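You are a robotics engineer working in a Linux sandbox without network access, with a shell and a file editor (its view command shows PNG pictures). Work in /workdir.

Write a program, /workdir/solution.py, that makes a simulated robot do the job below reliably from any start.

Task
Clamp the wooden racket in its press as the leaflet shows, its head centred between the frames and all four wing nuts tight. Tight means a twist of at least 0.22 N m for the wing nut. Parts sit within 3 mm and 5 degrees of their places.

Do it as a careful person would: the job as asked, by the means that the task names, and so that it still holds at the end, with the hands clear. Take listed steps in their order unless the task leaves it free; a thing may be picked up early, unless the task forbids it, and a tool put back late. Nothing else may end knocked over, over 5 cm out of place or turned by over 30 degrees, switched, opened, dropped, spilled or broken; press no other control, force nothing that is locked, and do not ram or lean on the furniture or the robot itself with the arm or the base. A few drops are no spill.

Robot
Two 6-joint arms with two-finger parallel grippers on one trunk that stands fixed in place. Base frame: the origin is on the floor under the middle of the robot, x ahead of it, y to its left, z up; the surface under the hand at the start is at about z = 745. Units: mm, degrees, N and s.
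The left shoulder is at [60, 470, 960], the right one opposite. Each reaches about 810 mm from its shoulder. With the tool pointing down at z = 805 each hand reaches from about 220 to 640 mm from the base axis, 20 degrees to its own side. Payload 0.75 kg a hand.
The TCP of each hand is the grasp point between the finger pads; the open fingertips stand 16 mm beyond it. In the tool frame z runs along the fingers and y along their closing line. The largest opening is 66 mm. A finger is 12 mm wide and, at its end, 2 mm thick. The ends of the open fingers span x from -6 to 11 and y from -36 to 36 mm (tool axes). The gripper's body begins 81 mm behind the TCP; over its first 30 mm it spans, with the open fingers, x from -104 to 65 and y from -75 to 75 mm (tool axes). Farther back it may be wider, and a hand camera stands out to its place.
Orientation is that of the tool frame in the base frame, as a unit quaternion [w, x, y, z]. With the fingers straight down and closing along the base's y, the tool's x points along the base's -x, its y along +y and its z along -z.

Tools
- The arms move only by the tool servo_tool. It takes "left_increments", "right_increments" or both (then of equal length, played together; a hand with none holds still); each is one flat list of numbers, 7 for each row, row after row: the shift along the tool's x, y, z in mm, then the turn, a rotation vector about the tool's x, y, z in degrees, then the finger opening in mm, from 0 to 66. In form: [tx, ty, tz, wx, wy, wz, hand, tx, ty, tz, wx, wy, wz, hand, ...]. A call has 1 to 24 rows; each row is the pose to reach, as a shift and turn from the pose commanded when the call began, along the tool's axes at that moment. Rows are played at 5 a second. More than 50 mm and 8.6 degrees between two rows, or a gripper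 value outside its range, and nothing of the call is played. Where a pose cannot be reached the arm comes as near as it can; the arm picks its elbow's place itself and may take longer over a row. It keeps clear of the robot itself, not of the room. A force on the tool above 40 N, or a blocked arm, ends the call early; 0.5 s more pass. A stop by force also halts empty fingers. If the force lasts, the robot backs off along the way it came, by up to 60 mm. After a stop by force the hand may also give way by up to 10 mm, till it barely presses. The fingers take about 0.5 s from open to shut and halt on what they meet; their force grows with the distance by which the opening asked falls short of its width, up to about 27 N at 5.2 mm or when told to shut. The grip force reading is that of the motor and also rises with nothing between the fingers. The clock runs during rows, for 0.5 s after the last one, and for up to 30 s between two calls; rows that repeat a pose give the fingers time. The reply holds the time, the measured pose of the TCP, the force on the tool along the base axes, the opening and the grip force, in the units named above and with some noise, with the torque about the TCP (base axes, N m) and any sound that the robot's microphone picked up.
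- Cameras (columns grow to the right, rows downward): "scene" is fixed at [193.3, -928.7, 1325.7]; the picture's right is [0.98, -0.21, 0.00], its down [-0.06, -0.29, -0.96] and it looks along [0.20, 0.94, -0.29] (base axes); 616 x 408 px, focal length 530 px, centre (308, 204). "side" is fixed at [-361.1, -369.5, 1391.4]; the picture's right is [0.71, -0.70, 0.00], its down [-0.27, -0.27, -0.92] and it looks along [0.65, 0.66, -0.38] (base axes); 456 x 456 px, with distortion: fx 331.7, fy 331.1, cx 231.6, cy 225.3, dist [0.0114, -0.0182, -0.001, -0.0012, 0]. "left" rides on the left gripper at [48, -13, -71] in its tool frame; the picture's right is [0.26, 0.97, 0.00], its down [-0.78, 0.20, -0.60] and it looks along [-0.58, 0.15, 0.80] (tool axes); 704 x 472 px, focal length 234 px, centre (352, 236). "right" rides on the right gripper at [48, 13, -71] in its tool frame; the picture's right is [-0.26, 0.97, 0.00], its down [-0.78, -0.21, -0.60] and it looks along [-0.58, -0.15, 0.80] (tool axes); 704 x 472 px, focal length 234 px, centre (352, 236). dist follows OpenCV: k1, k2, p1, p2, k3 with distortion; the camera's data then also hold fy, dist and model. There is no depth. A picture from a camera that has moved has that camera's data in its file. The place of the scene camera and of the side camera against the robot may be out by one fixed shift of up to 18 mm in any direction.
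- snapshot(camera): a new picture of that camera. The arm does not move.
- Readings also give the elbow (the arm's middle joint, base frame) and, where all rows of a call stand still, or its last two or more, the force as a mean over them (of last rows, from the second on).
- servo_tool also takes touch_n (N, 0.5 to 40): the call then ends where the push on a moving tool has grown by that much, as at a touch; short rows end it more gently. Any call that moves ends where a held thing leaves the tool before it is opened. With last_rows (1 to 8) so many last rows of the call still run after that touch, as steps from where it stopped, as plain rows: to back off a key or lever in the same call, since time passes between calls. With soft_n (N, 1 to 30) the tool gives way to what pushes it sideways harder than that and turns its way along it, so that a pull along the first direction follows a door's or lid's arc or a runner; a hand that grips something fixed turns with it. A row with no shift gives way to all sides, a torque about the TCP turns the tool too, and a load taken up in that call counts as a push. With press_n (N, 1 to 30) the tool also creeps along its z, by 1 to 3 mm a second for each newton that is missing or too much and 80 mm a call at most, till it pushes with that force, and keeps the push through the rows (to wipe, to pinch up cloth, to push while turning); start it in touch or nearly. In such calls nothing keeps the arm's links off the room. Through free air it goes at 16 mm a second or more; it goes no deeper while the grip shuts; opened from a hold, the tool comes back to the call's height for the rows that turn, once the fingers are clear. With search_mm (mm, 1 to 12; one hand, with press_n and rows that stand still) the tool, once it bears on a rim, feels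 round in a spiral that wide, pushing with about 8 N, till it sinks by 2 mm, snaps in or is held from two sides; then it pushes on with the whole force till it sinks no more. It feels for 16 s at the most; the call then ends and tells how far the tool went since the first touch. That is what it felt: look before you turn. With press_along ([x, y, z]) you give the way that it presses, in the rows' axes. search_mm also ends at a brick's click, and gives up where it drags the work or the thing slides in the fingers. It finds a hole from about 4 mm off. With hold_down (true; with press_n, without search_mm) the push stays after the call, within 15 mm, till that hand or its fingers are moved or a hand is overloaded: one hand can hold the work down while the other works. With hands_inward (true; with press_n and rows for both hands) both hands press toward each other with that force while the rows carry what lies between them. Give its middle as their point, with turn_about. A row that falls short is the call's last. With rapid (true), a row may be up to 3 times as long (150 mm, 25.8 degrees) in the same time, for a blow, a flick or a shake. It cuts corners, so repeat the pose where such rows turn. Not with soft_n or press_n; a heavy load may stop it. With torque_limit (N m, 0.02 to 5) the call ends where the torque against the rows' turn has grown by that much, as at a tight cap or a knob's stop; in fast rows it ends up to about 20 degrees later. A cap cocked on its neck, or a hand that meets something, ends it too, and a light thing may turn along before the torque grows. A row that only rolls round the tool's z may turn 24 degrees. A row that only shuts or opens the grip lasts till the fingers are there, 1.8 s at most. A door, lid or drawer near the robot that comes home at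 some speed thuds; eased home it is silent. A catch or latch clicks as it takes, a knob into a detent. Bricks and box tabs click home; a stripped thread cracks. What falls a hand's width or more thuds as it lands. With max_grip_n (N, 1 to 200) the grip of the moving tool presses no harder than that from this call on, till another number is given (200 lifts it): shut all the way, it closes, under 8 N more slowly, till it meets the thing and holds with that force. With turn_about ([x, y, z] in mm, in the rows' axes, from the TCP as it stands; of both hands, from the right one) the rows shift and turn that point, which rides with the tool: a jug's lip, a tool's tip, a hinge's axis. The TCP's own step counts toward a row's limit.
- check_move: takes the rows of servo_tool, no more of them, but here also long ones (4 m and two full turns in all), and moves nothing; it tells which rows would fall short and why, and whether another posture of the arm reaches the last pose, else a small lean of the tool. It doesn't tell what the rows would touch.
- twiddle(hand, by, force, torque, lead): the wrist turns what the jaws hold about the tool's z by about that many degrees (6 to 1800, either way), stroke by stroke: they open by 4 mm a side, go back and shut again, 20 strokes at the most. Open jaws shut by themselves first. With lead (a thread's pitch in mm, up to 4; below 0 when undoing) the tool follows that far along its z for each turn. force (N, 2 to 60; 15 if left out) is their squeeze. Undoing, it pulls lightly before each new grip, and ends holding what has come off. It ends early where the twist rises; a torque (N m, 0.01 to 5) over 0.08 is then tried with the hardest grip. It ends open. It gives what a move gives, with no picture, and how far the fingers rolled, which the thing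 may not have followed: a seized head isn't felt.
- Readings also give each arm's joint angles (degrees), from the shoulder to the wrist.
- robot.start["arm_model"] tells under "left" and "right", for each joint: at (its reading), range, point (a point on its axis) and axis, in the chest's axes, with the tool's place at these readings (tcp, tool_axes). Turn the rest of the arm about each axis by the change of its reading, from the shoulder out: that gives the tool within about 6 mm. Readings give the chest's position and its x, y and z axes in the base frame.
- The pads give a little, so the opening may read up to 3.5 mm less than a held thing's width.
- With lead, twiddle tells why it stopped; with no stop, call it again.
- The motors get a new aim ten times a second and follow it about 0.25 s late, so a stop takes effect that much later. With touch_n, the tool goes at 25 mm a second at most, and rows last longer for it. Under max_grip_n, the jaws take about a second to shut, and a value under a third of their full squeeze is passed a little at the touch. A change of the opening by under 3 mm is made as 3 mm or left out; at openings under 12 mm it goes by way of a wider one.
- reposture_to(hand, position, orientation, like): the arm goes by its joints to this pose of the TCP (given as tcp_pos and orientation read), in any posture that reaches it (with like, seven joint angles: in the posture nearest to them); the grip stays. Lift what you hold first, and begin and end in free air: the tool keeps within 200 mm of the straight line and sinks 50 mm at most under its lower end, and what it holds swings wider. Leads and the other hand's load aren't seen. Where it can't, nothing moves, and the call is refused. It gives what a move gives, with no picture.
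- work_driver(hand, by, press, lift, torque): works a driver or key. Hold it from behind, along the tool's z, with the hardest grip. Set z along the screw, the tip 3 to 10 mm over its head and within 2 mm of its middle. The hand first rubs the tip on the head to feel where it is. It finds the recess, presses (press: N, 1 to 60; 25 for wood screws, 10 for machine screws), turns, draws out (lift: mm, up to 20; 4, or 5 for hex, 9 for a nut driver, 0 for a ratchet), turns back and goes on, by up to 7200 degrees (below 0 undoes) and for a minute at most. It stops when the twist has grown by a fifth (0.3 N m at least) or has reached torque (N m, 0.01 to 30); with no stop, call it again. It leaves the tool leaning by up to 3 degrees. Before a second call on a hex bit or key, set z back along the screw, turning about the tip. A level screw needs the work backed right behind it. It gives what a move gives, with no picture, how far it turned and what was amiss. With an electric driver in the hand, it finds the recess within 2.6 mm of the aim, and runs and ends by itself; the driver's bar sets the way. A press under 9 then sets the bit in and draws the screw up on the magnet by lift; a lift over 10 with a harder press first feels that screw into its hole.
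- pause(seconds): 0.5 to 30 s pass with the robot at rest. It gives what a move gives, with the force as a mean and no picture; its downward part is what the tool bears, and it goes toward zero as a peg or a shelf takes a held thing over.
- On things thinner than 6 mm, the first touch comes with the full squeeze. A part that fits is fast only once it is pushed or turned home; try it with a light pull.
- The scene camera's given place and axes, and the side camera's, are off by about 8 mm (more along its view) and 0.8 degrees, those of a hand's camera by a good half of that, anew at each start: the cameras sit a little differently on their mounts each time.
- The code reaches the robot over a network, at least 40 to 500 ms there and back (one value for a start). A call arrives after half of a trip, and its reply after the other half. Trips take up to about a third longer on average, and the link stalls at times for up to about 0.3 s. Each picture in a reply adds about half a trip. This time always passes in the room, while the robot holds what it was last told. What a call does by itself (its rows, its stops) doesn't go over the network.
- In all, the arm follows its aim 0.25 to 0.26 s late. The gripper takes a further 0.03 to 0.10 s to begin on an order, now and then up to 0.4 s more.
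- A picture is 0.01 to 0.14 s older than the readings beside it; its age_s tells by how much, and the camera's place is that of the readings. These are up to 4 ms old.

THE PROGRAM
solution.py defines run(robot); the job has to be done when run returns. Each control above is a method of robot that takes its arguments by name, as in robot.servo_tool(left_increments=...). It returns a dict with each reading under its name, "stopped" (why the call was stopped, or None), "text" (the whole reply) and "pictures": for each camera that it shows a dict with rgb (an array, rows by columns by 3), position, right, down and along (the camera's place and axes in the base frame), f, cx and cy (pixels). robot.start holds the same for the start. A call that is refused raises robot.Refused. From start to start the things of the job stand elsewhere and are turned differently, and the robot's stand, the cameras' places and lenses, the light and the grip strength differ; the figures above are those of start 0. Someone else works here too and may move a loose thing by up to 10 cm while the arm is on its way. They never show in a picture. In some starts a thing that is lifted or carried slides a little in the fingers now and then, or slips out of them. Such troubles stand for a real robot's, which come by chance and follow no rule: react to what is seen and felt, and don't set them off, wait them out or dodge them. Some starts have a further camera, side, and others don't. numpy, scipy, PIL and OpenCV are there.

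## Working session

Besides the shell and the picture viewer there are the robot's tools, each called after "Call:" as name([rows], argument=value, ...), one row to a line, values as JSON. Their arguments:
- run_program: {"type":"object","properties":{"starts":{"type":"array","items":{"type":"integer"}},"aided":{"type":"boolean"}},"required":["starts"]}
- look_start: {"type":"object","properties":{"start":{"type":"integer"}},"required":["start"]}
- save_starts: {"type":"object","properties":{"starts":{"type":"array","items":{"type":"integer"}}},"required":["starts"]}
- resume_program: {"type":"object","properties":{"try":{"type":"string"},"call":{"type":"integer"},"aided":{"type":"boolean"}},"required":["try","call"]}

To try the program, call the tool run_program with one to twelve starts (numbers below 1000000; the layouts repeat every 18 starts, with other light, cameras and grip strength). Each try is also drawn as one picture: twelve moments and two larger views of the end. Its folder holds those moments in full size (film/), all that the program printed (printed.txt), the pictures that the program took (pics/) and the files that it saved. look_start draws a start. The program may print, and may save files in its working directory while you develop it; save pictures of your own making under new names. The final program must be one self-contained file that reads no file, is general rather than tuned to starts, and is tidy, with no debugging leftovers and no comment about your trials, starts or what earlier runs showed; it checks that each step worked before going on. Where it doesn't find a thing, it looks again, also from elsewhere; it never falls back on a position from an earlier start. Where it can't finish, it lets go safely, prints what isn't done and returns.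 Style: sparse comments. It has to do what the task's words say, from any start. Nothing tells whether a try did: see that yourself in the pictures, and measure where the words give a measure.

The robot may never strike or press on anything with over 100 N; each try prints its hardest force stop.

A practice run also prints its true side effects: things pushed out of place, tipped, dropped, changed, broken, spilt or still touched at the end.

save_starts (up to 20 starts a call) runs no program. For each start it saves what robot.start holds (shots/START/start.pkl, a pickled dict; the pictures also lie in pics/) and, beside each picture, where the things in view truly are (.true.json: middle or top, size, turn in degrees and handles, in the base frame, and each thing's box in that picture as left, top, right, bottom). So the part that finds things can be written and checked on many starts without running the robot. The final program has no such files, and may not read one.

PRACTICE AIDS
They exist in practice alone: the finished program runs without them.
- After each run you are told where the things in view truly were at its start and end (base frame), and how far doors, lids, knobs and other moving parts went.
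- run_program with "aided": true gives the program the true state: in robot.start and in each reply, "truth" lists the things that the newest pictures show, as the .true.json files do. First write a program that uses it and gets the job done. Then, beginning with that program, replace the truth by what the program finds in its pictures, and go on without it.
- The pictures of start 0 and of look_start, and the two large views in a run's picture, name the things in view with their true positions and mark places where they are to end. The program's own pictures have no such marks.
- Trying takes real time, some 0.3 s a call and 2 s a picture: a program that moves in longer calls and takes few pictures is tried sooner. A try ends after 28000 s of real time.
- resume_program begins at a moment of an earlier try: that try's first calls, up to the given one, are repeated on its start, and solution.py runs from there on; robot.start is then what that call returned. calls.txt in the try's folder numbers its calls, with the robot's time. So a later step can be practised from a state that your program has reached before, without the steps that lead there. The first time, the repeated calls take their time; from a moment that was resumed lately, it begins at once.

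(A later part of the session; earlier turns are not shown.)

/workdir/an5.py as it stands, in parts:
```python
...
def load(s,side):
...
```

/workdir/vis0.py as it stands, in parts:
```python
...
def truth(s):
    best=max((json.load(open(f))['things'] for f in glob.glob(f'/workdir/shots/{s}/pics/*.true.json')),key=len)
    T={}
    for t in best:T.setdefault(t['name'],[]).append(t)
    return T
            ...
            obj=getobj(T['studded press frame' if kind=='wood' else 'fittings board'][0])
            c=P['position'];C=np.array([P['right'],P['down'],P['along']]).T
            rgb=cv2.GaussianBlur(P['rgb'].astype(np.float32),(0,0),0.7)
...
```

```bash
cd /workdir
mkdir -p src; cat > src/a_core.py <<'E'
"""Clamps a racket in its press: spacers, racket, top frame, washers, wing nuts."""
import cv2
import numpy as np
from scipy.ndimage import gaussian_filter1d
from scipy.spatial.transform import Rotation

X, Y, Z = np.eye(3)
DOWN = np.diag([-1.0, 1.0, -1.0])
TABLE = 745.0
TIP = 16.0
PAD_X = 3.5
WIDE = 66.0


class Trouble(Exception):
    """A step that did not work out."""


def rot(vector):
    return cv2.Rodrigues(np.radians(np.asarray(vector, float)))[0]


def vec(matrix):
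    return Rotation.from_matrix(matrix).as_rotvec(degrees=True)


def norm(v):
    return np.linalg.norm(v, axis=-1)


def unit(v):
    v = np.asarray(v, float)
    return v / (norm(v)[..., None] + 1e-12)


def heading(degrees):
    return rot(Z * degrees)[:, 0]


def bearing(v):
    return np.degrees(np.arctan2(v[1], v[0]))


def wrap(degrees, period=360.0):
    return (degrees + period / 2) % period - period / 2


def flat(v):
    return np.asarray(v, float) * [1, 1, 0]


def downward(yaw, lean=0.0):
    """Tool axes with the camera facing `yaw` and the fingers leaning that way by `lean`."""
    return rot(Z * yaw) @ rot(-Y * lean) @ DOWN


def refine(residuals, x, sigma, scale, rounds=4, centre=0.0):
    """Robust Gauss-Newton with a Gaussian prior; gives the estimate and its spread."""
    x, sigma = np.array(x, float), np.asarray(sigma, float)
    for _ in range(rounds):
        r = residuals(x)
        jac = np.stack([(residuals(x + d) - r) * 1e3 for d in np.eye(len(x)) * 1e-3], 1)
        weighted = jac / (1 + (r / scale) ** 2)[:, None]
        info = weighted.T @ jac + np.diag(sigma ** -2.0)
        x -= np.linalg.solve(info, weighted.T @ r + (x - centre) / sigma ** 2)
    return x, np.sqrt(np.diag(np.linalg.inv(info)))


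class Chain:
    """Kinematics of one arm, from the model that the robot gives."""
    USED = [0, 1, 3, 4, 5, 6]

    def __init__(self, model, chest, chest_axes):
        self.home = np.array(model["at"])[self.USED]
        self.low, self.high = np.array(model["range"])[self.USED].T
        self.axes = unit(np.array(model["axis"])[self.USED] @ chest_axes)
        self.points = np.array(model["point"])[self.USED] @ chest_axes + chest
        self.tcp = np.array(model["tcp"]) @ chest_axes + chest
        self.tool = Rotation.from_matrix((np.array(model["tool_axes"]) @ chest_axes).T).as_matrix()

    def links(self, q):
        axes, points, turn, shift = [], [], np.eye(3), np.zeros(3)
        for axis, point, angle in zip(self.axes, self.points, q - self.home):
            axes.append(turn @ axis)
            points.append(turn @ point + shift)
            turn = turn @ rot(axis * angle)
            shift = points[-1] - turn @ point
        return np.array(axes), np.array(points), turn @ self.tcp + shift, turn @ self.tool

    def pose(self, q):
        return self.links(q)[2:]

    def jacobian(self, q):
        axes, points, p, _ = self.links(q)
        return np.vstack([np.radians(np.cross(axes, p - points)).T, axes.T])

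    def solve(self, p, R, q):
        """Joint angles for a pose, from the seed `q`; None if it is out of reach."""
        for _ in range(30):
            axes, points, at, turn = self.links(q)
            miss = np.r_[p - at, vec(R @ turn.T)]
            if norm(miss) < 0.01:
                return q
            jac = np.vstack([np.radians(np.cross(axes, at - points)).T, axes.T])
            step = np.linalg.solve(jac.T @ jac + 1e-3 * np.eye(6), jac.T @ miss)
            q = q + step * min(1.0, 25 / np.abs(step).max())
        return None

    def loads(self, q):
        """Rough gravity moment on each joint."""
        axes, points, p, R = self.links(q)
        masses = np.array([(points[1] + points[2]) / 2, (points[2] + points[4]) / 2, p - 110 * R[:, 2]])
        return np.array([np.cross(masses[first:] - point, -Z).sum(0) @ axis
                         for first, axis, point in zip((0, 0, 1, 2, 2, 2), axes, points)]) / 100


class Arm:
    """One arm in true coordinates. Its moves allow for joint offsets and joint friction."""
    FRICTION = np.array([0.16, 0.7, 0.42, 0.15, 0.2, 0.15])

    def __init__(self, robot, side):
        start = robot.start
        self.robot, self.side = robot, side
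        self.chain = Chain(start["arm_model"][side], np.array(start["chest position"]), np.array(start["chest axes"]))
        self.shoulder = self.chain.points[1]
        self.errors = np.zeros(18)
        self.mounts = []
        self.cast = None
        self.grip = WIDE
        self.read(start)
        self.bias = np.zeros(6)
        self.resync()

    def read(self, reply):
        self.reply = reply
        w, x, y, z = self.reading("orientation")
        self.told = self.reading("tcp_pos"), Rotation.from_quat([x, y, z, w]).as_matrix()
        rough = self.reading("joint angles")[Chain.USED]
        exact = self.chain.solve(*self.told, rough)
        self.q = exact if exact is not None and np.abs(exact - rough).max() < 1 else rough
        self.p, self.R = self.chain.pose(self.q + self.bend(self.q))

    def reading(self, name):
        return np.array(self.reply[f"{self.side}_{name}"], float)

    @property
    def opening(self):
        return float(self.reading("opening"))

    @property
    def tip(self):
        return self.p + self.R @ [PAD_X, 0, TIP]

    def bend(self, q):
        return self.errors[:6] + self.errors[6:12] * self.chain.loads(q)

    def resync(self):
        """After a call that moved the command by itself, take the command to be where the arm is."""
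        self.state = np.zeros(6)
        self.command = self.q + self.bias

    def joints(self, p, R, seed=None):
        """True joint angles for a pose, or None if it is not comfortably within reach."""
        chain = self.chain
        wrist = p - 200 * R[:, 2]
        if not 230 < norm(wrist - self.shoulder) < 596:
            return None
        if seed is None:
            seed = np.array([0.0, 35, 80, 0, 65, 0])
            seed[0] = chain.home[0] + wrap(bearing(wrist - self.shoulder)
                                           - bearing(chain.points[4] - self.shoulder)) * chain.axes[0][2]
            seed[5] = vec(chain.pose(seed)[1].T @ R)[2] * np.sign(chain.axes[5] @ chain.tool[:, 2])
        q = chain.solve(p, R, seed)
        if q is None or (q < chain.low + 8).any() or (q > chain.high - 8).any() or q[4] < 12:
            return None
        return q

    def play(self, commands, **options):
        """Sends rows of commanded joint angles, as increments of the tool's pose."""
        for first in range(0, len(commands), 24):
            before, origin = (self.q, self.command), self.chain.pose(self.command)
            batch = commands[first:first + 24]
            rows = []
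            for command in batch:
                p, R = self.chain.pose(command)
                rows += [*(p - origin[0]) @ origin[1], *vec(origin[1].T @ R), self.grip]
            self.read(self.robot.servo_tool(**{f"{self.side}_increments": [float(v) for v in rows]}, **options))
            dbg_call(self, batch, before)  #dbg
            if self.reply["stopped"] or "press_n" in options or "soft_n" in options:
                self.resync()
                return self.reply["stopped"]
            self.command = batch[-1]
        return None

    def follow(self, path, hold=1, free=True, **options):
        """Runs through true joint angles, leading each joint by its friction."""
        commands, state, at = [], self.state.copy(), self.q
        start = self.q
        for true in path:
            q = true - self.bend(true)
            moving = np.abs(q - at) > 0.03
            state = np.where(moving, np.sign(q - at), state)
            at = np.where(moving, q, at)
            commands.append(at + self.bias + state * self.FRICTION)
        stopped = self.play(commands + commands[-1:] * hold, **options)
        if not stopped and free:
            lag = self.command - self.q
            slid = np.abs(self.q - start) > 0.35 * self.FRICTION + 0.05
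            self.state = np.where(slid, state, np.clip((lag - self.bias) / self.FRICTION, -1, 1))
            self.bias = lag - self.state * self.FRICTION
        elif not stopped:
            self.state = state
        return stopped

    def line(self, p, R, step):
        """Joint angles along a straight line of the TCP; the wrist turns the way its joints allow."""
        here = self.q + self.bend(self.q)
        near = norm(vec(R @ self.R.T)) < 40
        goal = self.joints(p, R, here) if near else None
        goal = self.joints(p, R) if goal is None else goal
        if goal is None:
            raise Trouble(f"the {self.side} hand cannot reach {np.round(p)}")
        turns = [self.chain.pose(here + (goal - here) * t)[1] for t in np.linspace(0, 1, 9)]
        turn = max(norm(vec(a @ b.T)) for a, b in zip(turns, turns[1:])) * 8
        count = int(np.ceil(max(norm(p - self.p) / step, turn / 6.5, 1e-3)))
        shares = np.arange(1, count + 1) / count
        if count > 3:
            shares = np.r_[shares[0] / 3, shares[:-1], 1 - shares[0] / 3, 1]
        path = []
        for t in shares:
            between = here + (goal - here) * t
            q = self.chain.solve(self.p + (p - self.p) * t, self.chain.pose(between)[1], between)
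            path.append(between if q is None else q)
        return path

    def move(self, p, R=None, step=36.0, **options):
        return self.follow(self.line(np.asarray(p, float), self.R if R is None else R, step), **options)

    def go(self, p, R=None, step=36.0, **options):
        stopped = self.move(p, R, step, **options)
        if stopped:
            raise Trouble(f"the {self.side} arm was stopped: {stopped}")

    def settle(self, p, R, within=0.5, height=1.0, tries=6):
        """Corrects the pose until the TCP is at `p`."""
        for _ in range(tries):
            miss, twist = p - self.p, vec(R @ self.R.T)
            if norm(miss[:2]) < within and abs(miss[2]) < height and norm(twist) < 1.2:
                return True
            self.go(p, R)
        return False

    def fingers(self, opening, hold=1, **options):
        self.grip = float(opening)
        self.play([self.command] * (1 + hold), **options)
        return self.opening

    def look(self):
        shot = Shot(self, self.robot.snapshot(camera=self.side)["pictures"][self.side])
        dbg_shot(shot)  #dbg
        return shot
E
cat > src/b_shot.py <<'E'


class Shot:
    """A picture from a hand camera, with the camera's true pose."""

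    def __init__(self, arm, picture):
        self.arm, self.opening = arm, arm.opening
        self.rgb = cv2.GaussianBlur(picture["rgb"].astype(np.float32), (0, 0), 0.7)
        self.size = np.array(self.rgb.shape[1::-1])
        self.f, self.centre = picture["f"], np.array([picture["cx"], picture["cy"]]) - 0.5
        self.told = (np.array(picture["position"], float),
                     np.array([picture["right"], picture["down"], picture["along"]], float).T)
        if len(arm.mounts) < 12:
            arm.mounts.append(np.c_[arm.told[1].T @ (self.told[0] - arm.told[0]), arm.told[1].T @ self.told[1]])
        self.links, self.loads = arm.chain.links(arm.q)[:2], arm.chain.loads(arm.q)
        self.c, self.C = self.camera(arm.errors)
        self.clear = self.beside_fingers()
        if arm.cast is None:
            arm.cast = self.table_colour()
        self.rgb /= arm.cast

    def camera(self, errors):
        c, C = self.told
        c, C = c + C @ errors[12:15], C @ rot(errors[15:18])
        for axis, point, angle in list(zip(*self.links, errors[:6] + errors[6:12] * self.loads))[::-1]:
            turn = rot(axis * angle)
            c, C = point + turn @ (c - point), turn @ C
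        return c, C

    def mount(self, errors=None):
        """The camera's pose in the tool frame."""
        errors = self.arm.errors if errors is None else errors
        nominal = np.mean(self.arm.mounts, 0)
        return nominal[:, 0] + nominal[:, 1:] @ errors[12:15], nominal[:, 1:] @ rot(errors[15:18])

    def tool(self):
        c, C = self.mount()
        R = self.C @ C.T
        return self.c - R @ c, R

    def project(self, points, camera=None):
        c, C = camera or (self.c, self.C)
        local = (points - c) @ C
        return local[..., :2] / np.maximum(local[..., 2:], 1e-3) * self.f + self.centre

    def ground(self, pixels, z):
        rays = np.concatenate([(pixels - self.centre) / self.f, np.ones_like(pixels[..., :1])], -1) @ self.C.T
        return self.c + rays * ((z - self.c[2]) / np.minimum(rays[..., 2:], -1e-3))

    def sample(self, image, pixels):
        uv = np.clip(pixels, -9, 4000).astype(np.float32).reshape(len(pixels), -1, 2)
        return cv2.remap(image, uv, None, cv2.INTER_LINEAR).reshape(pixels.shape[:-1] + image.shape[2:])

    def sees(self, pixels):
        return self.sample(self.clear, pixels) > 0.99

    def beside_fingers(self):
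        mask = np.ones(self.rgb.shape[:2], np.float32)
        for side in (1, -1):
            corners = np.array([[-21, 5.5, -38], [-1.4, 0, TIP], [8.3, 0, TIP], [8.3, 2, TIP], [13, 12, -7]])
            uv = self.project((corners + [0, self.opening / 2, 0]) * [1, side, 1], self.mount())
            rim = uv[0] + (uv[0] - uv[1]) * 3
            outline = [rim, *uv, uv[-1] + [side * 900, -60], [uv[-1][0] + side * 900, rim[1]]]
            cv2.fillPoly(mask, [np.int32(outline)], 0)
        return cv2.erode(mask, np.ones((5, 5) if self.arm.errors.any() else (25, 25)))

    def table_colour(self):
        pixels = np.mgrid[:self.size[0]:4, :self.size[1]:4].reshape(2, -1).T.astype(float)
        at = self.ground(pixels, TABLE)
        near = (norm(flat(at - self.c)) < 400) & (at[:, 0] > 250) & self.sees(pixels)
        colours = self.sample(self.rgb, pixels[near])
        colour = np.median(colours[colours[:, 2] > np.percentile(colours[:, 2], 55)], 0)
        return colour / colour.mean()

    def edges(self, outline, reach, kind, camera=None):
        """Where the picture shows each point of an outline (points, tangents, outward normals)."""
        points, tangents, normals = outline
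        uv = self.project(points, camera)
        across = unit((self.project(points + tangents, camera) - uv) @ [[0, -1], [1, 0]])
        across *= np.sign(((self.project(points + normals, camera) - uv) * across).sum(1))[:, None]
        steps = np.arange(-reach - 4, reach + 4.1, 0.5)
        profile = self.sample(self.rgb, uv[:, None] + across[:, None] * steps[:, None])
        signal, plausible = kind(profile, profile[:, 2:-14] + 4, profile[:, 14:-2] + 4)
        slope = gaussian_filter1d(signal, 1.4, axis=1, order=1)[:, 8:-8] * 2
        each = np.arange(len(uv))
        best = np.clip((slope * plausible).argmax(1), 1, slope.shape[1] - 2)
        a, b, c = (slope[each, best + k] for k in (-1, 0, 1))
        found = uv + across * (steps[8 + best] + 0.25 * (a - c) / np.minimum(a - 2 * b + c, -1e-6))[:, None]
        shown = self.sees(found) if camera is None else True
        shown &= ((found > 5) & (found < self.size - 6)).all(1)
        good = shown & plausible[each, best] & (b > 5) & (b >= np.maximum(a, c))
        return found, across, good, shown


def redness(rgb):
    return np.log(rgb[..., 0] / rgb[..., 1])


def warmth(rgb):
    return np.log(rgb[..., 0] / rgb[..., 2])


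def wood_edge(profile, inside, outside):
    return profile[..., 2], (warmth(inside) > warmth(outside) + 0.15) & (redness(inside) > 0.1)


def felt_edge(profile, inside, outside):
    return profile[..., 0], (redness(inside) < -0.15) & (warmth(outside) > 0.1)


def finger_edge(profile, inside, outside):
    return profile[..., 0], inside.max(-1) < 0.5 * outside.max(-1)


def segment(a, b, normal, count):
    a, b = np.array(a, float), np.array(b, float)
    points = a + np.linspace(0, 1, count)[:, None] * (b - a)
    return np.stack([points, np.tile(unit(b - a), (count, 1)), np.tile(normal, (count, 1))])


def finger_outline(opening, eye):
    lines = []
    for side in (1, -1):
        def on(*point):
            return (np.array(point) + [0, opening / 2, 0]) * [1, side, 1]
        lines.append(segment(on(-2.43, 0.27, 13.1), on(-14.12, 3.57, -18.9), [-1, -side / 2, 0], 24))
        lines.append(segment(on(8.92, 3.21, 13.1), on(12.15, 10.32, -2.9), [1, side / 2, 0], 16))
        if opening / 2 - eye[1] * side > 15:
            lines.append(segment(on(0.5, 0, TIP), on(6.5, 0, TIP), [0, -side, 1], 8))
    return np.concatenate(lines, 1)


def placed(outline, p, R):
    turned = outline @ R.T
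    turned[0] += p
    return turned


class Flat:
    """A flat thing of known outline; `place` is its x, y and yaw."""

    def __init__(self, place=None, z=TABLE):
        self.place, self.z = place, z

    def pose(self, place=None):
        x, y, yaw = self.place if place is None else place
        return np.array([x, y, self.z]), rot(Z * yaw)

    def to_world(self, points):
        p, R = self.pose()
        return np.asarray(points, float) @ R.T + p

    def to_local(self, points):
        p, R = self.pose()
        return (points - p) @ R

    def match(self, shot, reach):
        """Edge points that this thing shows in a picture, and the share of those expected."""
        outline = self.outline(self.to_local(shot.c))
        found, across, good, shown = shot.edges(placed(outline, *self.pose()), reach, self.edge)
        return (outline[0][good], found[good], across[good]), good.sum() / max(shown.sum(), 1)

    def misfit(self, shot, match, place=None, camera=None):
        p, R = self.pose(place)
        points, found, across = match
        return ((shot.project(points @ R.T + p, camera) - found) * across).sum(1) + self.halo

    def track(self, shots, reaches=(10, 5, 3), spread=(8, 8, 3)):
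        """Refines the place from pictures; tells whether they bear it out."""
        start = self.place.copy()
        for reach in reaches:
            matches = [self.match(shot, reach) for shot in shots]
            if sum(len(m[0]) for m, _ in matches) < 25:
                self.place = start
                return False

            def residuals(place):
                return np.concatenate([self.misfit(s, m, place) for s, (m, _) in zip(shots, matches)])
            self.place, doubt = refine(residuals, self.place, spread, max(0.5, reach / 5), 3, start)
        share = np.mean(np.abs(residuals(self.place)) < 1.2) * np.mean([share for _, share in matches])
        dbg("track", type(self).__name__, self.place, self.place - start, share, doubt)  #dbg
        if share < 0.5:
            self.place = start
        return share >= 0.5

    def candidates(self, shots, yaws):
        """Likely places, best first, from matching the thing's plan against a map of the table."""
        cell, corner = 4.0, np.array([0.0, -620.0])
        grid = np.dstack([*(np.mgrid[:260, :410] * cell + corner[:, None, None]), np.full((260, 410), self.z + 9)])
        evidence, weight = np.zeros((2, 260, 410), np.float32)
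        for shot in shots:
            uv = shot.project(grid)
            seen = shot.sees(uv) * (300 / norm(grid - shot.c)) ** 6
            evidence += seen * np.where(self.coloured(shot.sample(shot.rgb, uv) + 4), 1, -1)
            weight += seen
        evidence = evidence / (weight + 1e-3)
        plan = np.dstack([*(np.mgrid[-45:46, -45:46] * cell), np.zeros((91, 91))])
        scores = []
        for yaw in yaws:
            inside = self.covers(plan @ rot(Z * yaw)).astype(np.uint8)
            around = cv2.dilate(inside, np.ones((9, 9))) - inside
            template = np.float32(inside / inside.sum() - 0.7 * around / around.sum())
            scores.append(cv2.filter2D(evidence, -1, template, borderType=cv2.BORDER_CONSTANT) / 1.7)
        scores, found = np.array(scores), []
        while len(found) < 3 and scores.max() > 0.3:
            k, i, j = np.unravel_index(scores.argmax(), scores.shape)
            found.append(np.array([*grid[i, j, :2], yaws[k]]))
            dbg("candidate", type(self).__name__, found[-1], scores.max())  #dbg
            scores[:, norm(grid - grid[i, j]) < 170] = 0
        return found


class Board(Flat):
    HALF = np.array([95.0, 112.5])
    FELT = np.array([89.4, 107.0])
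    TOP = 9.0
    RAIL = 17.0
    edge = staticmethod(felt_edge)
    halo = -0.1

    def outline(self, eye):
        a, b = self.FELT
        sides = [segment([s * a, 4 - b, self.TOP], [s * a, b - 4, self.TOP], X * s, 50) for s in (1, -1)]
        ends = [segment([4 - a, s * b, self.TOP], [a - 4, s * b, self.TOP], Y * s, 42) for s in (1, -1)]
        return np.concatenate(sides + ends, 1)

    def covers(self, points):
        return (np.abs(points[..., :2]) < self.FELT).all(-1)

    @staticmethod
    def coloured(rgb):
        return (redness(rgb) < -0.2) & (rgb[..., 1] > 1.08 * rgb[..., 2])


class Frame(Flat):
    """Either frame of the press. Its y axis points to the wide end."""
    STUDS = np.array([[98.0, 118, 0], [-98, 118, 0], [77, -118, 0], [-77, -118, 0]])
    THICK = 9.0
    STUD_TOP = 46.0
    edge = staticmethod(wood_edge)
    halo = -0.1

    @staticmethod
    def middle(y):
        return 87.5 + y * 21 / 236

    def sides(self):
        mid = self.middle
        yield [-110, 133], [110, 133], Y
        yield [-89, -133], [89, -133], -Y
        yield [-78, 103], [78, 103], -Y
        yield [-60, -103], [60, -103], Y
        for s in (1, -1):
            yield [s * 113, 106], [s * 113, 130], X * s
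            yield [s * 92, -106], [s * 92, -130], X * s
            for out in (1, -1):
                yield [s * (mid(-99) + 15.06 * out), -99], [s * (mid(99) + 15.06 * out), 99], unit([s, -0.089, 0]) * out

    def outline(self, eye):
        lines = []
        for a, b, normal in self.sides():
            z = 0.2 if (eye[:2] - a) @ normal[:2] > 0 else self.THICK - 0.3
            lines.append(segment([*a, z], [*b, z], normal, int(norm(np.subtract(a, b)) / 4) + 2))
        return np.concatenate(lines, 1)

    def covers(self, points):
        x, y = np.abs(points[..., 0]), points[..., 1]
        return (np.abs(y) < 133) & (x < self.middle(y) + 15) & ((np.abs(y) > 103) | (x > self.middle(y) - 15))

    @staticmethod
    def coloured(rgb):
        return (redness(rgb) > 0.17) & (warmth(rgb) > 0.25)


def calibrate(arm, views, finger_shots, fixed=(), reaches=(8, 4, 3)):
    """Finds the arm's joint offsets and its camera's mount from (shot, thing) views and its own fingers."""
    things = [t for t in dict.fromkeys(thing for _, thing in views) if t not in fixed]
    sigma = np.r_[2, 2, 2, 3, 3, 4, [0.25] * 6, [4] * 3, [0.5] * 3, [30, 30, 10] * len(things)]
    for reach in reaches:
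        matches = [thing.match(shot, reach)[0] for shot, thing in views]
        tips = []
        for shot in finger_shots:
            outline = finger_outline(shot.opening, shot.mount()[0])
            found, across, good, _ = shot.edges(outline, reach, finger_edge, shot.mount())
            tips.append((shot, outline[0][good], found[good], across[good]))

        def misfits(x):
            places = dict(zip(things, x[18:].reshape(-1, 3)))
            return ([thing.misfit(shot, match, places.get(thing), shot.camera(x))
                     for (shot, thing), match in zip(views, matches)]
                    + [((shot.project(points, shot.mount(x)) - found) * across).sum(1)
                       for shot, points, found, across in tips])
        start = np.concatenate([np.zeros(18)] + [thing.place for thing in things])
        x, _ = refine(lambda x: np.concatenate(misfits(x)), np.r_[arm.errors, start[18:]], sigma,
                      max(0.5, reach / 5), 3, start)
        arm.errors = x[:18]
        for thing, place in zip(things, x[18:].reshape(-1, 3)):
            thing.place = place
        for shot in [shot for shot, _ in views] + finger_shots:
            shot.c, shot.C = shot.camera(arm.errors)
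            shot.clear = shot.beside_fingers()
    arm.read(arm.reply)
    return [int((np.abs(r) < 0.8).sum()) / max(len(r), 30) for r in misfits(x)]
E
cat > src/dbg.py <<'E'


import pickle, os, time, traceback
np.set_printoptions(precision=2, suppress=True, linewidth=220)
LOG = []
CALLS = [0]
def fmt(a):
    if isinstance(a, (float, np.floating)): return "%.2f" % a
    if isinstance(a, (list, tuple)): return "(" + " ".join(fmt(b) for b in a) + ")"
    return str(a)
def dbg(*a):
    print("[%d]" % CALLS[0], *[fmt(x) for x in a])
def dbg_call(arm, batch, before):
    LOG.append(dict(kind="call", n=CALLS[0], side=arm.side, cmd=batch[-1], q=arm.q, p=arm.p, R=arm.R, rows=len(batch), bias=arm.bias.copy(), state=arm.state.copy(),
                    reply={k: v for k, v in arm.reply.items() if k not in ("pictures", "text") and (k.startswith(arm.side) or k in ("clock", "stopped"))}))
def dbg_shot(shot):
    shot.n = CALLS[0]
    LOG.append(dict(kind="shot", n=CALLS[0], side=shot.arm.side, d={k: v for k, v in shot.__dict__.items() if k not in ("arm", "rgb", "clear")},
                    errors=shot.arm.errors.copy(), cast=shot.arm.cast, mounts=list(shot.arm.mounts)))
def dbg_save():
    pickle.dump(LOG, open("log.pkl", "wb"))
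class Counting:
    def __init__(self, robot): self.robot, self.start, self.Refused = robot, robot.start, robot.Refused
    def __getattr__(self, name):
        def call(**k):
            CALLS[0] += 1
            r = getattr(self.robot, name)(**k)
            for line in r["text"].split("\n"):
                if not line.startswith(("left", "right", "clock", "chest", "taken")): dbg("TEXT", name, line[:300])
            return r
        return call
E
cat > build.py <<'E'
import sys,glob,re
args=[a for a in sys.argv[1:] if not a.startswith('--')]
final='--final' in sys.argv
s=''.join(open(f).read() for f in sorted(glob.glob('/workdir/src/[a-z]_*.py')))
if final:
    s=''.join(l for l in s.splitlines(True) if not l.rstrip().endswith('#dbg'))
else:
    s+=open('/workdir/src/dbg.py').read()
open('/workdir/lib.py','w').write(s)
for a in args: s+='\n\n'+open(a).read()
if args or final or '--job' in sys.argv: open('/workdir/solution.py','w').write(s)
compile(s,'solution.py','exec')
E
cat > t_off1.py <<'E'
from lib import *
import lib,json,glob
from vis0 import truth
class Fake:
    def __init__(s,st): s.start=st
for s in range(18):
    st=pickle.load(open(f'shots/{s}/start.pkl','rb'));T=truth(s)
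    sh={k:Shot(Arm(Fake(st),k),st['pictures'][k]) for k in ('left','right')}
    lib.dbg=lambda *a:out.append(fmt(a[2:]))
    out=[];Board().candidates([sh['right']],np.arange(-90,90,4.));Frame().candidates([sh['left']],np.arange(-180,180,4.))
    print(s,[(*map(int,T[n][0]['centre'][:2]),int(T[n][0]['yaw']+90)) for n in('fittings board','studded press frame','top press frame')],*out)
E
python3 build.py; time python3 t_off1.py
```

```text
0 [(371, -41, -3), (531, 320, 0), (630, 680, 1)] ([360. -36. -10.] 0.69) ([524. 340.   4.] 0.65)
1 [(376, -195, 0), (535, 168, 1), (700, 502, -11)] ([ 360. -208.   -2.] 0.63) ([560. 140.  -4.] 0.47)
2 [(359, -94, 1), (510, 258, -1), (698, 599, 10)] ([ 376. -112.    2.] 0.62) ([508. 264.  -4.] 0.69)
3 [(336, -211, 3), (470, 164, -1), (601, 472, -9)] ([ 336. -212.    6.] 0.71) ([480. 124.   0.] 0.69)
4 [(326, -145, 0), (481, 209, -1), (632, 547, -24)] ([ 328. -152.    2.] 0.69) ([476. 216.   0.] 0.64)
5 [(326, -45, 0), (471, 312, -1), (571, 635, 0)] ([328. -64.   2.] 0.67) ([484. 344.   0.] 0.50)
6 [(276, 5, 0), (431, 370, 0), (571, 723, 14)] ([280.  16.  -2.] 0.40) ([448. 372.   0.] 0.62)
7 [(380, -61, 4), (510, 311, 0), (714, 633, -2)] ([392. -72.   2.] 0.64) ([504. 340.   4.] 0.68)
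8 [(326, 5, 0), (470, 359, 1), (591, 729, 8)] ([328. -16.  -6.] 0.53) ([468. 368.   0.] 0.61)
9 [(381, -105, 5), (524, 266, 1), (638, 607, 10)] ([ 388. -112.   10.] 0.66) ([536. 264.  -4.] 0.70)
10 [(376, -195, 0), (531, 153, 0), (663, 498, 12)] ([ 376. -188.   -2.] 0.38) ([548. 136.  -4.] 0.58)
11 [(329, -44, -1), (469, 317, 1), (593, 636, 1)] ([328. -44.  -2.] 0.59) ([480. 320.  -4.] 0.57)
12 [(376, -95, 0), (531, 270, 0), (651, 590, -6)] ([328. -92.  -2.] 0.58) ([532. 264.   4.] 0.66)
13 [(326, -145, 0), (458, 218, 1), (598, 540, 16)] ([ 312. -136.   -2.] 0.63) ([432. 220.   0.] 0.50)
14 [(326, -145, 0), (462, 210, 0), (571, 535, 0)] ([ 308. -164.   -2.] 0.71) ([472. 212.  -4.] 0.71)
15 [(376, -95, 0), (519, 257, 0), (693, 570, 1)] ([ 380. -120.    2.] 0.64) ([544. 260.  -4.] 0.51)
16 [(372, -157, -3), (531, 220, 0), (663, 570, -7)] ([ 384. -144.   -2.] 0.66) ([512. 220.   0.] 0.50)
17 [(376, -145, 0), (520, 214, 1), (683, 524, 14)] ([ 420. -152.    2.] 0.54) ([496. 216.   0.] 0.58)
real	0m8.596s
user	0m8.624s
sys	0m0.174s
```

```bash
cd /workdir; cat > src/d_survey.py <<'E'


SAFE = 860.0


def outward(arm, p):
    return bearing(p - arm.shoulder)


def leaned(arm, p, R, limit=36):
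    """The given tool axes, leaned away from the shoulder as little as reach demands; None if that fails."""
    axis = np.cross(unit(flat(p - arm.shoulder)), Z)
    for lean in range(0, limit + 1, 4):
        if arm.joints(p, rot(axis * lean) @ R) is not None:
            return rot(axis * lean) @ R
    return None


def travel(arm, p, R, height=SAFE, step=36.0):
    """Up, across and down."""
    p = np.asarray(p, float)
    if norm(flat(p - arm.p)) > 40 or norm(vec(R @ arm.R.T)) > 25:
        if arm.p[2] < height - 8:
            above = flat(arm.p) + Z * height
            arm.go(above, leaned(arm, above, arm.R), step, hold=0)
        if p[2] < height - 8:
            above = flat(p) + Z * height
            arm.go(above, leaned(arm, above, R), step, hold=0)
    arm.go(p, R, step)


def park(arm):
    side = np.sign(arm.shoulder[1])
    travel(arm, [330, side * 400, 980], downward(0))


def view(arm, target, yaw, distance, lean=0.0, roll=0.0):
    """Takes a picture with the target clear of the fingers; None if the arm cannot get there."""
    eye = np.array([48, -13 * np.sign(arm.shoulder[1]), -71])
    axis = np.cross(unit(flat(target - arm.shoulder)), Z)
    for extra in range(0, 45, 5):
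        R = rot(axis * extra) @ downward(yaw, lean) @ rot(X * roll)
        p = target - R @ (eye + distance * unit([-0.27, -eye[1] / 200, 1]))
        if p[0] > 215 and p[2] > TABLE + 55 and arm.joints(p, R) is not None:
            travel(arm, p, R)
            return arm.look()
    return None


def search(arm, thing, spots, yaws):
    """Looks over the table from one spot after another until the thing's plan shows."""
    for x, y in spots:
        travel(arm, [x, y, 1000], downward(0))
        shot = arm.look()
        for place in thing.candidates([shot], yaws):
            yield shot, place


def teach(arm, thing, first, place, extra=()):
    """Calibrates an arm on views of a thing; tells whether the views agree."""
    thing.place, arm.errors = place, np.zeros(18)
    middle = thing.pose()[0]
    ahead = outward(arm, middle)
    views = [(first, thing)]
    for yaw, distance, lean, roll, opening in ((0, 290, 0, 0, 66), (70, 270, -8, 8, 66), (35, 230, 10, -12, 44),
                                               (-35, 300, 14, 10, 30), (-75, 260, -6, -8, 66), (0, 220, -10, 0, 66)):
        arm.grip = opening
        shot = view(arm, middle, ahead + yaw, distance, lean, roll)
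        views += [(shot, thing)] if shot else []
    for other, yaw in extra:
        shot = view(arm, other.pose()[0], yaw, 330, 10)
        views += [(shot, other)] if shot else []
    shots = [shot for shot, _ in views]
    fixed = [other for other, _ in extra]
    calibrate(arm, [], shots, reaches=(16, 9, 5))
    for count in range(1, len(views) + 1):
        for shot in shots:
            shot.c, shot.C = shot.camera(arm.errors)
        calibrate(arm, views[:count], shots[:4], fixed, (22, 12, 6) if count < 4 or count > 7 else (10, 5))
    scores = calibrate(arm, views, shots, fixed)
    dbg("teach", arm.side, thing.place, arm.errors, np.array(scores))  #dbg
    return len(views) > 4 and min(scores[:len(views)]) > 0.6 and np.median(scores[len(views):]) > 0.7
E
cat > t1.py <<'E'
def run(robot):
    robot=Counting(robot)
    try:
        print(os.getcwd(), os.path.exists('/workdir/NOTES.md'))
        L,Rr=Arm(robot,'left'),Arm(robot,'right')
        board,frame=Board(),Frame()
        park(L)
        t=time.time()
        for shot,place in search(Rr,board,[(300,-110)],np.arange(-90,90,4.)):
            if teach(Rr,board,shot,place): break
        park(Rr)
        for shot,place in search(L,frame,[(380,260)],np.arange(-180,180,4.)):
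            if teach(L,frame,shot,place,[(board,-60)]): break
        dbg('time',time.time()-t,L.reply['clock'])
        for k in range(4):
            S=frame.to_world(Frame.STUDS[k]+Z*46)
            R=downward(0); p=S+Z*45
            R=leaned(L,p,R)
            travel(L,p,R)
            for dz in (0,-8,-8,-4):
                p=p+Z*dz; out=[]
                for i in range(4):
                    L.go(p,R); out.append(L.p-p)
                dbg(k,dz,*out)
            sh=L.look(); keep=frame.place.copy(); frame.track([sh]); frame.place=keep
            dbg(sh.tool()[0]-L.p)
    finally: dbg_save()
E
python3 build.py t1.py
```

```text
(no output)
```

Call:
run_program(starts=[0,1,6])

```text
start 0: the program ran to its end; ended at 137 s after 111 calls; force stops 0; side effects: none; picture: runs/005_start0/film.png
truly, at the start (base frame, mm): studded press frame middle [531.0, 320.0, 768.0], turned -90.0 degrees; wooden racket middle [381.0, 436.0, 756.0], turned -90.0 degrees; top press frame middle [630.0, 680.0, 759.0], turned -89.0 degrees; black spacer middle [511.0, 23.0, 750.0], turned -54.0 degrees; steel washer middle [376.0, 42.0, 763.0], turned 87.0 degrees; black spacer middle [328.0, 27.0, 759.0], turned 45.0 degrees; steel washer middle [372.0, -14.0, 763.0], turned 87.0 degrees; black spacer middle [505.0, -34.0, 750.0], turned -88.0 degrees; steel washer middle [369.0, -69.0, 763.0], turned 87.0 degrees; black spacer middle [532.0, -111.0, 750.0], turned -14.0 degrees; steel washer middle [366.0, -125.0, 763.0], turned 87.0 degrees; wing nut middle [433.0, 39.0, 764.0], turned 177.0 degrees; wing nut middle [430.0, -17.0, 764.0], turned 177.0 degrees; wing nut middle [427.0, -73.0, 764.0], turned 177.0 degrees; wing nut middle [443.0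, -137.0, 761.0], turned -76.0 degrees; fittings board middle [371.0, -41.0, 753.0], turned -93.0 degrees
truly, at the end (base frame, mm): studded press frame middle [531.0, 320.0, 768.0], turned -90.0 degrees; wooden racket middle [381.0, 436.0, 756.0], turned -90.0 degrees; top press frame middle [630.0, 680.0, 759.0], turned -89.0 degrees; black spacer middle [511.0, 23.0, 750.0], turned -54.0 degrees; steel washer middle [376.0, 42.0, 763.0], turned 87.0 degrees; black spacer middle [328.0, 27.0, 759.0], turned 45.0 degrees; steel washer middle [372.0, -14.0, 763.0], turned 87.0 degrees; black spacer middle [505.0, -34.0, 750.0], turned -88.0 degrees; steel washer middle [369.0, -69.0, 763.0], turned 87.0 degrees; black spacer middle [532.0, -111.0, 750.0], turned -14.0 degrees; steel washer middle [366.0, -125.0, 763.0], turned 87.0 degrees; wing nut middle [433.0, 39.0, 764.0], turned 177.0 degrees; wing nut middle [430.0, -17.0, 764.0], turned 177.0 degrees; wing nut middle [427.0, -73.0, 764.0], turned 177.0 degrees; wing nut middle [443.0, -137.0, 761.0], turned -76.0 degrees; fittings board middle [371.0, -41.0, 753.0], turned -93.0 degrees
/workdir/runs/005_start0 True
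[3] candidate Board [368. -44. -10.] 0.59
[15] teach right [379.91 -48.37  -4.28] [-0.01  0.16 -0.98 -2.99 -0.11 -4.2   0.    0.    0.14  0.22  0.29 -0.   -1.62  0.58 -1.36  0.4   0.1  -0.14] [0.99 1.   1.   1.   0.99 1.   1.   0.98 1.   1.   0.95 1.   1.   0.97]
[18] candidate Frame [524. 332.   4.] 0.64
[32] teach left [538.38 319.47   0.57] [-0.52  1.21  2.    1.32 -0.85 -3.18  0.   -0.08 -0.64 -0.67  0.34  0.    1.79  0.68 -3.01 -0.42  0.43  0.18] [0.99 0.91 0.99 0.91 0.94 0.98 0.9  0.39 0.99 1.   1.   0.99 0.99 1.   1.   1.  ]
[32] time 38.34 54.10
[38] 0 0 [-0.19  1.34 -2.93] [-0.08  0.74 -2.71] [-0.15 -0.37  0.66] [0.55 0.24 0.57]
[42] 0 -8 [0.45 0.05 3.72] [-0.07 -0.67  0.79] [-1.89  1.55 -6.36] [ 1.74 -0.65  4.49]
[46] 0 -8 [0.02 0.76 0.31] [-0.68 -0.04 -2.93] [-0.18 -0.65 -1.4 ] [0.03 0.46 1.85]
[50] 0 -4 [-1.8   0.06 -2.9 ] [ 0.53 -0.43  2.53] [-0.7   0.16 -3.27] [ 0.42 -0.03 -1.41]
[51] track Frame [539.13 320.13   0.25] [ 0.75  0.67 -0.32] 0.88 [0.07 0.14 0.08]
[51] [0.03 0.18 0.6 ]
[58] 1 0 [ 1.45 -0.5   0.56] [-1.06 -1.28 -0.69] [1.13 1.31 0.34] [-1.46 -1.39 -0.6 ]
[62] 1 -8 [ 0.91  1.14 -1.44] [-0.57  0.    0.26] [ 1.03 -0.48  0.72] [-0.91 -0.09 -0.66]
[66] 1 -8 [ 0.07  0.02 -0.6 ] [0.42 0.22 0.23] [ 0.82 -0.06  0.04] [0.35 0.09 1.23]
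[70] 1 -4 [-1.73 -0.31 -0.88] [1.37 0.39 0.58] [-2.    0.07 -1.72] [ 1.8  -0.33  1.19]
[71] track Frame [532.69 320.31   0.19] [-5.69  0.85 -0.38] 0.70 [0.1  0.11 0.07]
[71] [0.25 0.01 0.23]
[78] 2 0 [-0.91  0.52 -4.43] [-1.09  0.21 -2.19] [ 0.19 -0.27  0.98] [-0.98 -0.59 -1.86]
[82] 2 -8 [-0.26  0.83  1.29] [ 1.55 -2.16  5.88] [-1.92  2.11 -5.83] [ 1.12 -1.16  5.93]
[86] 2 -8 [-0.62  2.24 -4.83] [ 1.59 -1.05  1.8 ] [-1.29  2.13 -5.34] [-0.02 -1.38  1.91]
[90] 2 -4 [-0.18  1.54 -0.27] [ 1.38 -1.16  4.97] [-1.88  0.51 -4.14] [ 0.8  -0.96  1.92]
[91] track Frame [537.31 317.66   0.52] [-1.07 -1.81 -0.05] 0.88 [0.09 0.16 0.1 ]
[91] [-0.04  0.04  0.26]
[98] 3 0 [ 0.53 -1.95 -0.19] [-1.82  3.53 -4.01] [-0.26 -2.07  1.11] [-0.21  1.48 -0.47]
[102] 3 -8 [ 1.05 -0.03  2.4 ] [-1.18  0.71 -1.84] [-0.03  0.1  -0.48] [ 0.32  0.48 -0.03]
[106] 3 -8 [0.46 0.13 0.41] [ 0.68 -0.92  1.04] [-2.19  0.14 -2.25] [ 0.54  1.04 -0.42]
[110] 3 -4 [ 0.03 -0.6  -0.62] [0.92 0.49 0.27] [-0.49  0.08 -0.35] [-0.32  0.59 -0.28]
[111] track Frame [534.54 319.34   0.54] [-3.84 -0.13 -0.03] 0.96 [0.08 0.1  0.06]
[111] [ 0.13 -0.24  0.07]

start 1: the program crashed; ended at 155 s after 106 calls; force stops 0; side effects: none; picture: runs/005_start1/film.png
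truly, at the start (base frame, mm): studded press frame middle [535.0, 168.0, 768.0], turned -89.0 degrees; wooden racket middle [382.0, 280.0, 756.0], turned -89.0 degrees; top press frame middle [700.0, 502.0, 759.0], turned -101.0 degrees; black spacer middle [319.0, -149.0, 759.0], turned -166.0 degrees; steel washer middle [376.0, -111.0, 763.0], turned 90.0 degrees; black spacer middle [500.0, -238.0, 750.0], turned 159.0 degrees; steel washer middle [376.0, -167.0, 763.0], turned 90.0 degrees; black spacer middle [316.0, -223.0, 759.0], turned 90.0 degrees; steel washer middle [376.0, -223.0, 763.0], turned 90.0 degrees; black spacer middle [333.0, -286.0, 759.0], turned 111.0 degrees; steel washer middle [376.0, -279.0, 763.0], turned 90.0 degrees; wing nut middle [434.0, -111.0, 764.0], turned -180.0 degrees; wing nut middle [434.0, -167.0, 764.0], turned 180.0 degrees; wing nut middle [442.0, -215.0, 761.0], turned 171.0 degrees; wing nut middle [434.0, -279.0, 764.0], turned 180.0 degrees; fittings board middle [376.0, -195.0, 753.0], turned -90.0 degrees
truly, at the end (base frame, mm): studded press frame middle [535.0, 168.0, 768.0], turned -89.0 degrees; wooden racket middle [382.0, 280.0, 756.0], turned -89.0 degrees; top press frame middle [700.0, 502.0, 759.0], turned -101.0 degrees; black spacer middle [319.0, -149.0, 759.0], turned -166.0 degrees; steel washer middle [376.0, -111.0, 763.0], turned 90.0 degrees; black spacer middle [500.0, -238.0, 750.0], turned 159.0 degrees; steel washer middle [376.0, -167.0, 763.0], turned 90.0 degrees; black spacer middle [316.0, -223.0, 759.0], turned 90.0 degrees; steel washer middle [376.0, -223.0, 763.0], turned 90.0 degrees; black spacer middle [333.0, -286.0, 759.0], turned 111.0 degrees; steel washer middle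 [376.0, -279.0, 763.0], turned 90.0 degrees; wing nut middle [434.0, -111.0, 764.0], turned -180.0 degrees; wing nut middle [434.0, -167.0, 764.0], turned 180.0 degrees; wing nut middle [442.0, -215.0, 761.0], turned 171.0 degrees; wing nut middle [434.0, -279.0, 764.0], turned 180.0 degrees; fittings board middle [376.0, -195.0, 753.0], turned -90.0 degrees
.05 -0.75  0.04  0.    0.69 -0.87  7.05  0.48 -0.14 -0.05] [1.   0.97 0.99 0.98 0.93 0.99 0.99 0.31 0.99 1.   0.98 1.   0.99 1.   1.   1.  ]
[46] teach left [666.86 481.49 156.77] [  9.16 -19.43   4.52   2.52   4.49  10.76   0.     1.13   0.87  -0.22   0.45  -0.     0.23  -0.8    7.08   0.5    0.12  -0.01] [0.49 0.72 0.57 0.85 0.2  0.94 0.03 0.   0.99 1.   0.97 0.99 1.   0.99 0.99 1.  ]
[46] time 56.15 86.20
[52] 0 0 [-2.48 -0.88 -9.31] [ -3.75   1.2  -10.07] [-0.65  0.78 -6.21] [-2.19 -0.36 -8.37]
[56] 0 -8 [-2.27 -0.71 -4.71] [-0.28  0.86 -7.78] [-2.88 -0.28 -9.61] [-3.28  1.77 -8.75]
[60] 0 -8 [-2.13 -0.37 -4.39] [-2.91  0.55 -7.32] [-1.27  0.01 -6.39] [-3.02  1.35 -9.31]
[64] 0 -4 [-2.19  0.34 -6.35] [-2.36 -0.46 -7.56] [ -4.57  -0.18 -10.22] [-1.66  1.14 -5.59]
[65] track Frame [664.04 471.25 156.62] [ -2.82 -10.24  -0.15] 0.12 [1.84 1.08 0.7 ]
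[65] [-0.51  0.07  0.31]
[72] 1 0 [ -3.35   0.73 -10.9 ] [0.16 0.43 2.91] [-1.49  0.4  -9.09] [ -4.32   0.11 -12.71]
[76] 1 -8 [ 0.57 -0.3  -0.69] [-3.99  1.45 -7.66] [ 1.48  0.66 -0.06] [-3.87 -0.11 -8.6 ]
[80] 1 -8 [ 0.71 -0.92 -1.96] [ -4.4    0.37 -11.39] [1.59 0.94 1.94] [ -4.04  -0.39 -12.65]
[84] 1 -4 [-0.49  0.04 -1.62] [ -2.58   0.48 -10.42] [ -4.46   0.79 -13.65] [ 2.03 -0.26  2.44]
[85] track Frame [668.91 479.77 157.98] [ 2.06 -1.72  1.21] 0.42 [1.36 4.73 0.29]
[85] [-0.27  0.09  0.22]
[92] 2 0 [-2.08  1.74 -3.88] [-0.58 -0.95 -4.61] [-1.41  0.33 -5.66] [ -2.95  -0.84 -11.37]
[96] 2 -8 [1.64 1.5  8.13] [ -2.9   -1.94 -12.34] [-0.81  0.11 -0.09] [-2.38 -1.38 -6.54]
[100] 2 -8 [ 1.33 -0.11 -0.58] [-5.3  -0.2  -9.41] [-0.07  0.27 -5.34] [-0.85  0.03 -8.2 ]
[104] 2 -4 [-1.43 -0.43 -4.4 ] [-0.64 -0.64 -0.43] [-0.33  0.69 -1.62] [ -4.52  -0.73 -11.32]
[105] [-0.06 -0.3  -0.04]
Traceback (most recent call last):
  File "solution.py", line 698, in run
    travel(L,p,R)
    ~~~~~~^^^^^^^
  File "solution.py", line 592, in travel
    arm.go(above, leaned(arm, above, R), step, hold=0)
                  ~~~~~~^^^^^^^^^^^^^^^
  File "solution.py", line 578, in leaned
    if arm.joints(p, rot(axis * lean) @ R) is not None:
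                     ~~~~~~~~~~~~~~~~~^~~
ValueError: matmul: Input operand 1 does not have enough dimensions (has 0, gufunc core with signature (n?,k),(k,m?)->(n?,m?) requires 1)

start 6: the program ran to its end; ended at 135 s after 109 calls; force stops 0; side effects: none; picture: runs/005_start6/film.png
truly, at the start (base frame, mm): studded press frame middle [431.0, 370.0, 768.0], turned -90.0 degrees; wooden racket middle [281.0, 486.0, 756.0], turned -90.0 degrees; top press frame middle [571.0, 723.0, 759.0], turned -76.0 degrees; black spacer middle [420.0, -32.0, 750.0], turned -38.0 degrees; steel washer middle [276.0, 89.0, 763.0], turned 90.0 degrees; black spacer middle [408.0, 91.0, 750.0], turned -43.0 degrees; steel washer middle [276.0, 33.0, 763.0], turned 90.0 degrees; black spacer middle [223.0, -41.0, 759.0], turned 34.0 degrees; steel washer middle [276.0, -23.0, 763.0], turned 90.0 degrees; black spacer middle [421.0, -73.0, 750.0], turned 7.0 degrees; steel washer middle [276.0, -79.0, 763.0], turned 90.0 degrees; wing nut middle [334.0, 89.0, 764.0], turned -180.0 degrees; wing nut middle [334.0, 33.0, 764.0], turned -180.0 degrees; wing nut middle [346.0, -17.0, 761.0], turned -180.0 degrees; wing nut middle [352.0, -76.0, 761.0], turned 95.0 degrees; fittings board middle [276.0, 5.0, 753.0], turned -90.0 degrees
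truly, at the end (base frame, mm): studded press frame middle [431.0, 370.0, 768.0], turned -90.0 degrees; wooden racket middle [281.0, 486.0, 756.0], turned -90.0 degrees; top press frame middle [571.0, 723.0, 759.0], turned -76.0 degrees; black spacer middle [420.0, -32.0, 750.0], turned -38.0 degrees; steel washer middle [276.0, 89.0, 763.0], turned 90.0 degrees; black spacer middle [408.0, 91.0, 750.0], turned -43.0 degrees; steel washer middle [276.0, 33.0, 763.0], turned 90.0 degrees; black spacer middle [223.0, -41.0, 759.0], turned 34.0 degrees; steel washer middle [276.0, -23.0, 763.0], turned 90.0 degrees; black spacer middle [421.0, -73.0, 750.0], turned 7.0 degrees; steel washer middle [276.0, -79.0, 763.0], turned 90.0 degrees; wing nut middle [334.0, 89.0, 764.0], turned -180.0 degrees; wing nut middle [334.0, 33.0, 764.0], turned -180.0 degrees; wing nut middle [346.0, -17.0, 761.0], turned -180.0 degrees; wing nut middle [352.0, -76.0, 761.0], turned 95.0 degrees; white butt cap middle [421.0, -439.0, 760.0], turned -90.0 degrees
/workdir/runs/005_start6 True
[3] candidate Board [284.  16.   2.] 0.47
[13] teach right [270.33   8.68   0.33] [-0.    0.16 -0.69  0.49  1.24 -0.85  0.   -0.02  0.15  0.09  0.3  -0.   -1.65 -1.19  4.42  0.21  0.2   0.01] [1.   1.   1.   1.   1.   1.   0.99 1.   0.98 0.97 0.99 1.  ]
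[16] candidate Frame [448. 372.   0.] 0.55
[30] teach left [419.06 372.29   0.57] [-1.24 -2.31  1.77  2.4   0.74  0.26  0.    0.15  0.07  0.26  0.18  0.    2.27 -1.28  2.78 -0.06 -0.34 -0.35] [0.85 0.98 1.   0.94 0.85 0.99 0.95 0.92 1.   0.97 0.98 0.96 1.   0.98 0.99 1.  ]
[30] time 38.13 51.90
[36] 0 0 [3.39 0.15 0.63] [-3.44 -0.96 -3.21] [0.99 0.27 1.69] [-0.12 -0.04 -1.04]
[40] 0 -8 [-0.49  0.18 -1.55] [1.23 0.11 0.48] [-1.89  0.13 -1.31] [ 1.25 -0.6   0.79]
[44] 0 -8 [-1.99 -0.5  -0.29] [ 0.69 -0.28 -0.4 ] [ 0.79 -0.2  -0.4 ] [-1.39  1.04 -0.21]
[48] 0 -4 [-1.54 -0.77 -1.27] [ 1.39  0.3  -0.55] [-2.45  0.49 -3.03] [ 1.35 -0.81  2.16]
[49] track Frame [418.66 371.68   0.35] [-0.41 -0.61 -0.22] 0.96 [0.08 0.14 0.08]
[49] [0.16 0.22 0.2 ]
[56] 1 0 [-0.93 -0.4  -0.61] [ 1.78  0.84 -0.48] [-1.51 -0.2   0.2 ] [ 2.29  0.49 -1.41]
[60] 1 -8 [-0.88  0.62 -1.88] [1.32 0.05 1.77] [-1.5   0.16 -2.18] [2.23 0.78 3.51]
[64] 1 -8 [-2.67 -2.42 -3.33] [3.28 1.42 3.11] [-4.96 -2.45 -3.53] [3.03 2.47 3.15]
[68] 1 -4 [-1.08 -0.3  -2.68] [2.45 0.32 2.45] [-3.31 -0.81 -2.55] [0.94 1.05 1.73]
[69] track Frame [420.3  371.47   0.71] [ 1.24 -0.83  0.14] 0.66 [0.1  0.1  0.06]
[69] [-0.13 -0.03  0.2 ]
[76] 2 0 [ 0.11 -1.22 -1.21] [-0.97  2.99 -2.93] [ 2.05 -2.02  1.8 ] [ 1.04  1.74 -1.41]
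[80] 2 -8 [-0.78 -1.34  0.34] [ 1.9 -1.  -0.4] [-1.46  0.64 -2.16] [0.67 0.4  1.35]
[84] 2 -8 [-1.41 -1.07  0.89] [-0.02 -0.31  0.76] [-0.85  0.27 -2.3 ] [-0.02 -0.31 -0.03]
[88] 2 -4 [-1.86  0.5  -1.63] [0.67 0.16 0.48] [-0.33 -0.06  0.42] [-1.05  0.26 -2.14]
[89] track Frame [419.24 373.33   0.4 ] [ 0.17  1.03 -0.18] 0.90 [0.11 0.12 0.09]
[89] [-0.07 -0.07  0.16]
[96] 3 0 [ 0.82 -0.42 -0.16] [0.59 1.45 0.03] [ 0.23 -0.84 -0.04] [ 0.31  0.61 -0.27]
[100] 3 -8 [-0.11  0.9   0.52] [ 0.76 -1.78 -0.16] [-0.28 -0.01 -0.19] [-0.19  0.22 -0.07]
[104] 3 -8 [-1.01  0.73 -0.  ] [ 3.26 -1.95  0.57] [-2.55  2.68 -1.04] [ 1.26 -1.59  0.96]
[108] 3 -4 [-2.35  1.58  0.18] [ 0.8  -0.99 -1.23] [-0.09 -1.63  0.91] [0.43 1.19 0.73]
[109] track Frame [420.42 373.79   0.75] [1.35 1.5  0.18] 0.91 [0.08 0.1  0.07]
[109] [-0.11 -0.01  0.17]
```

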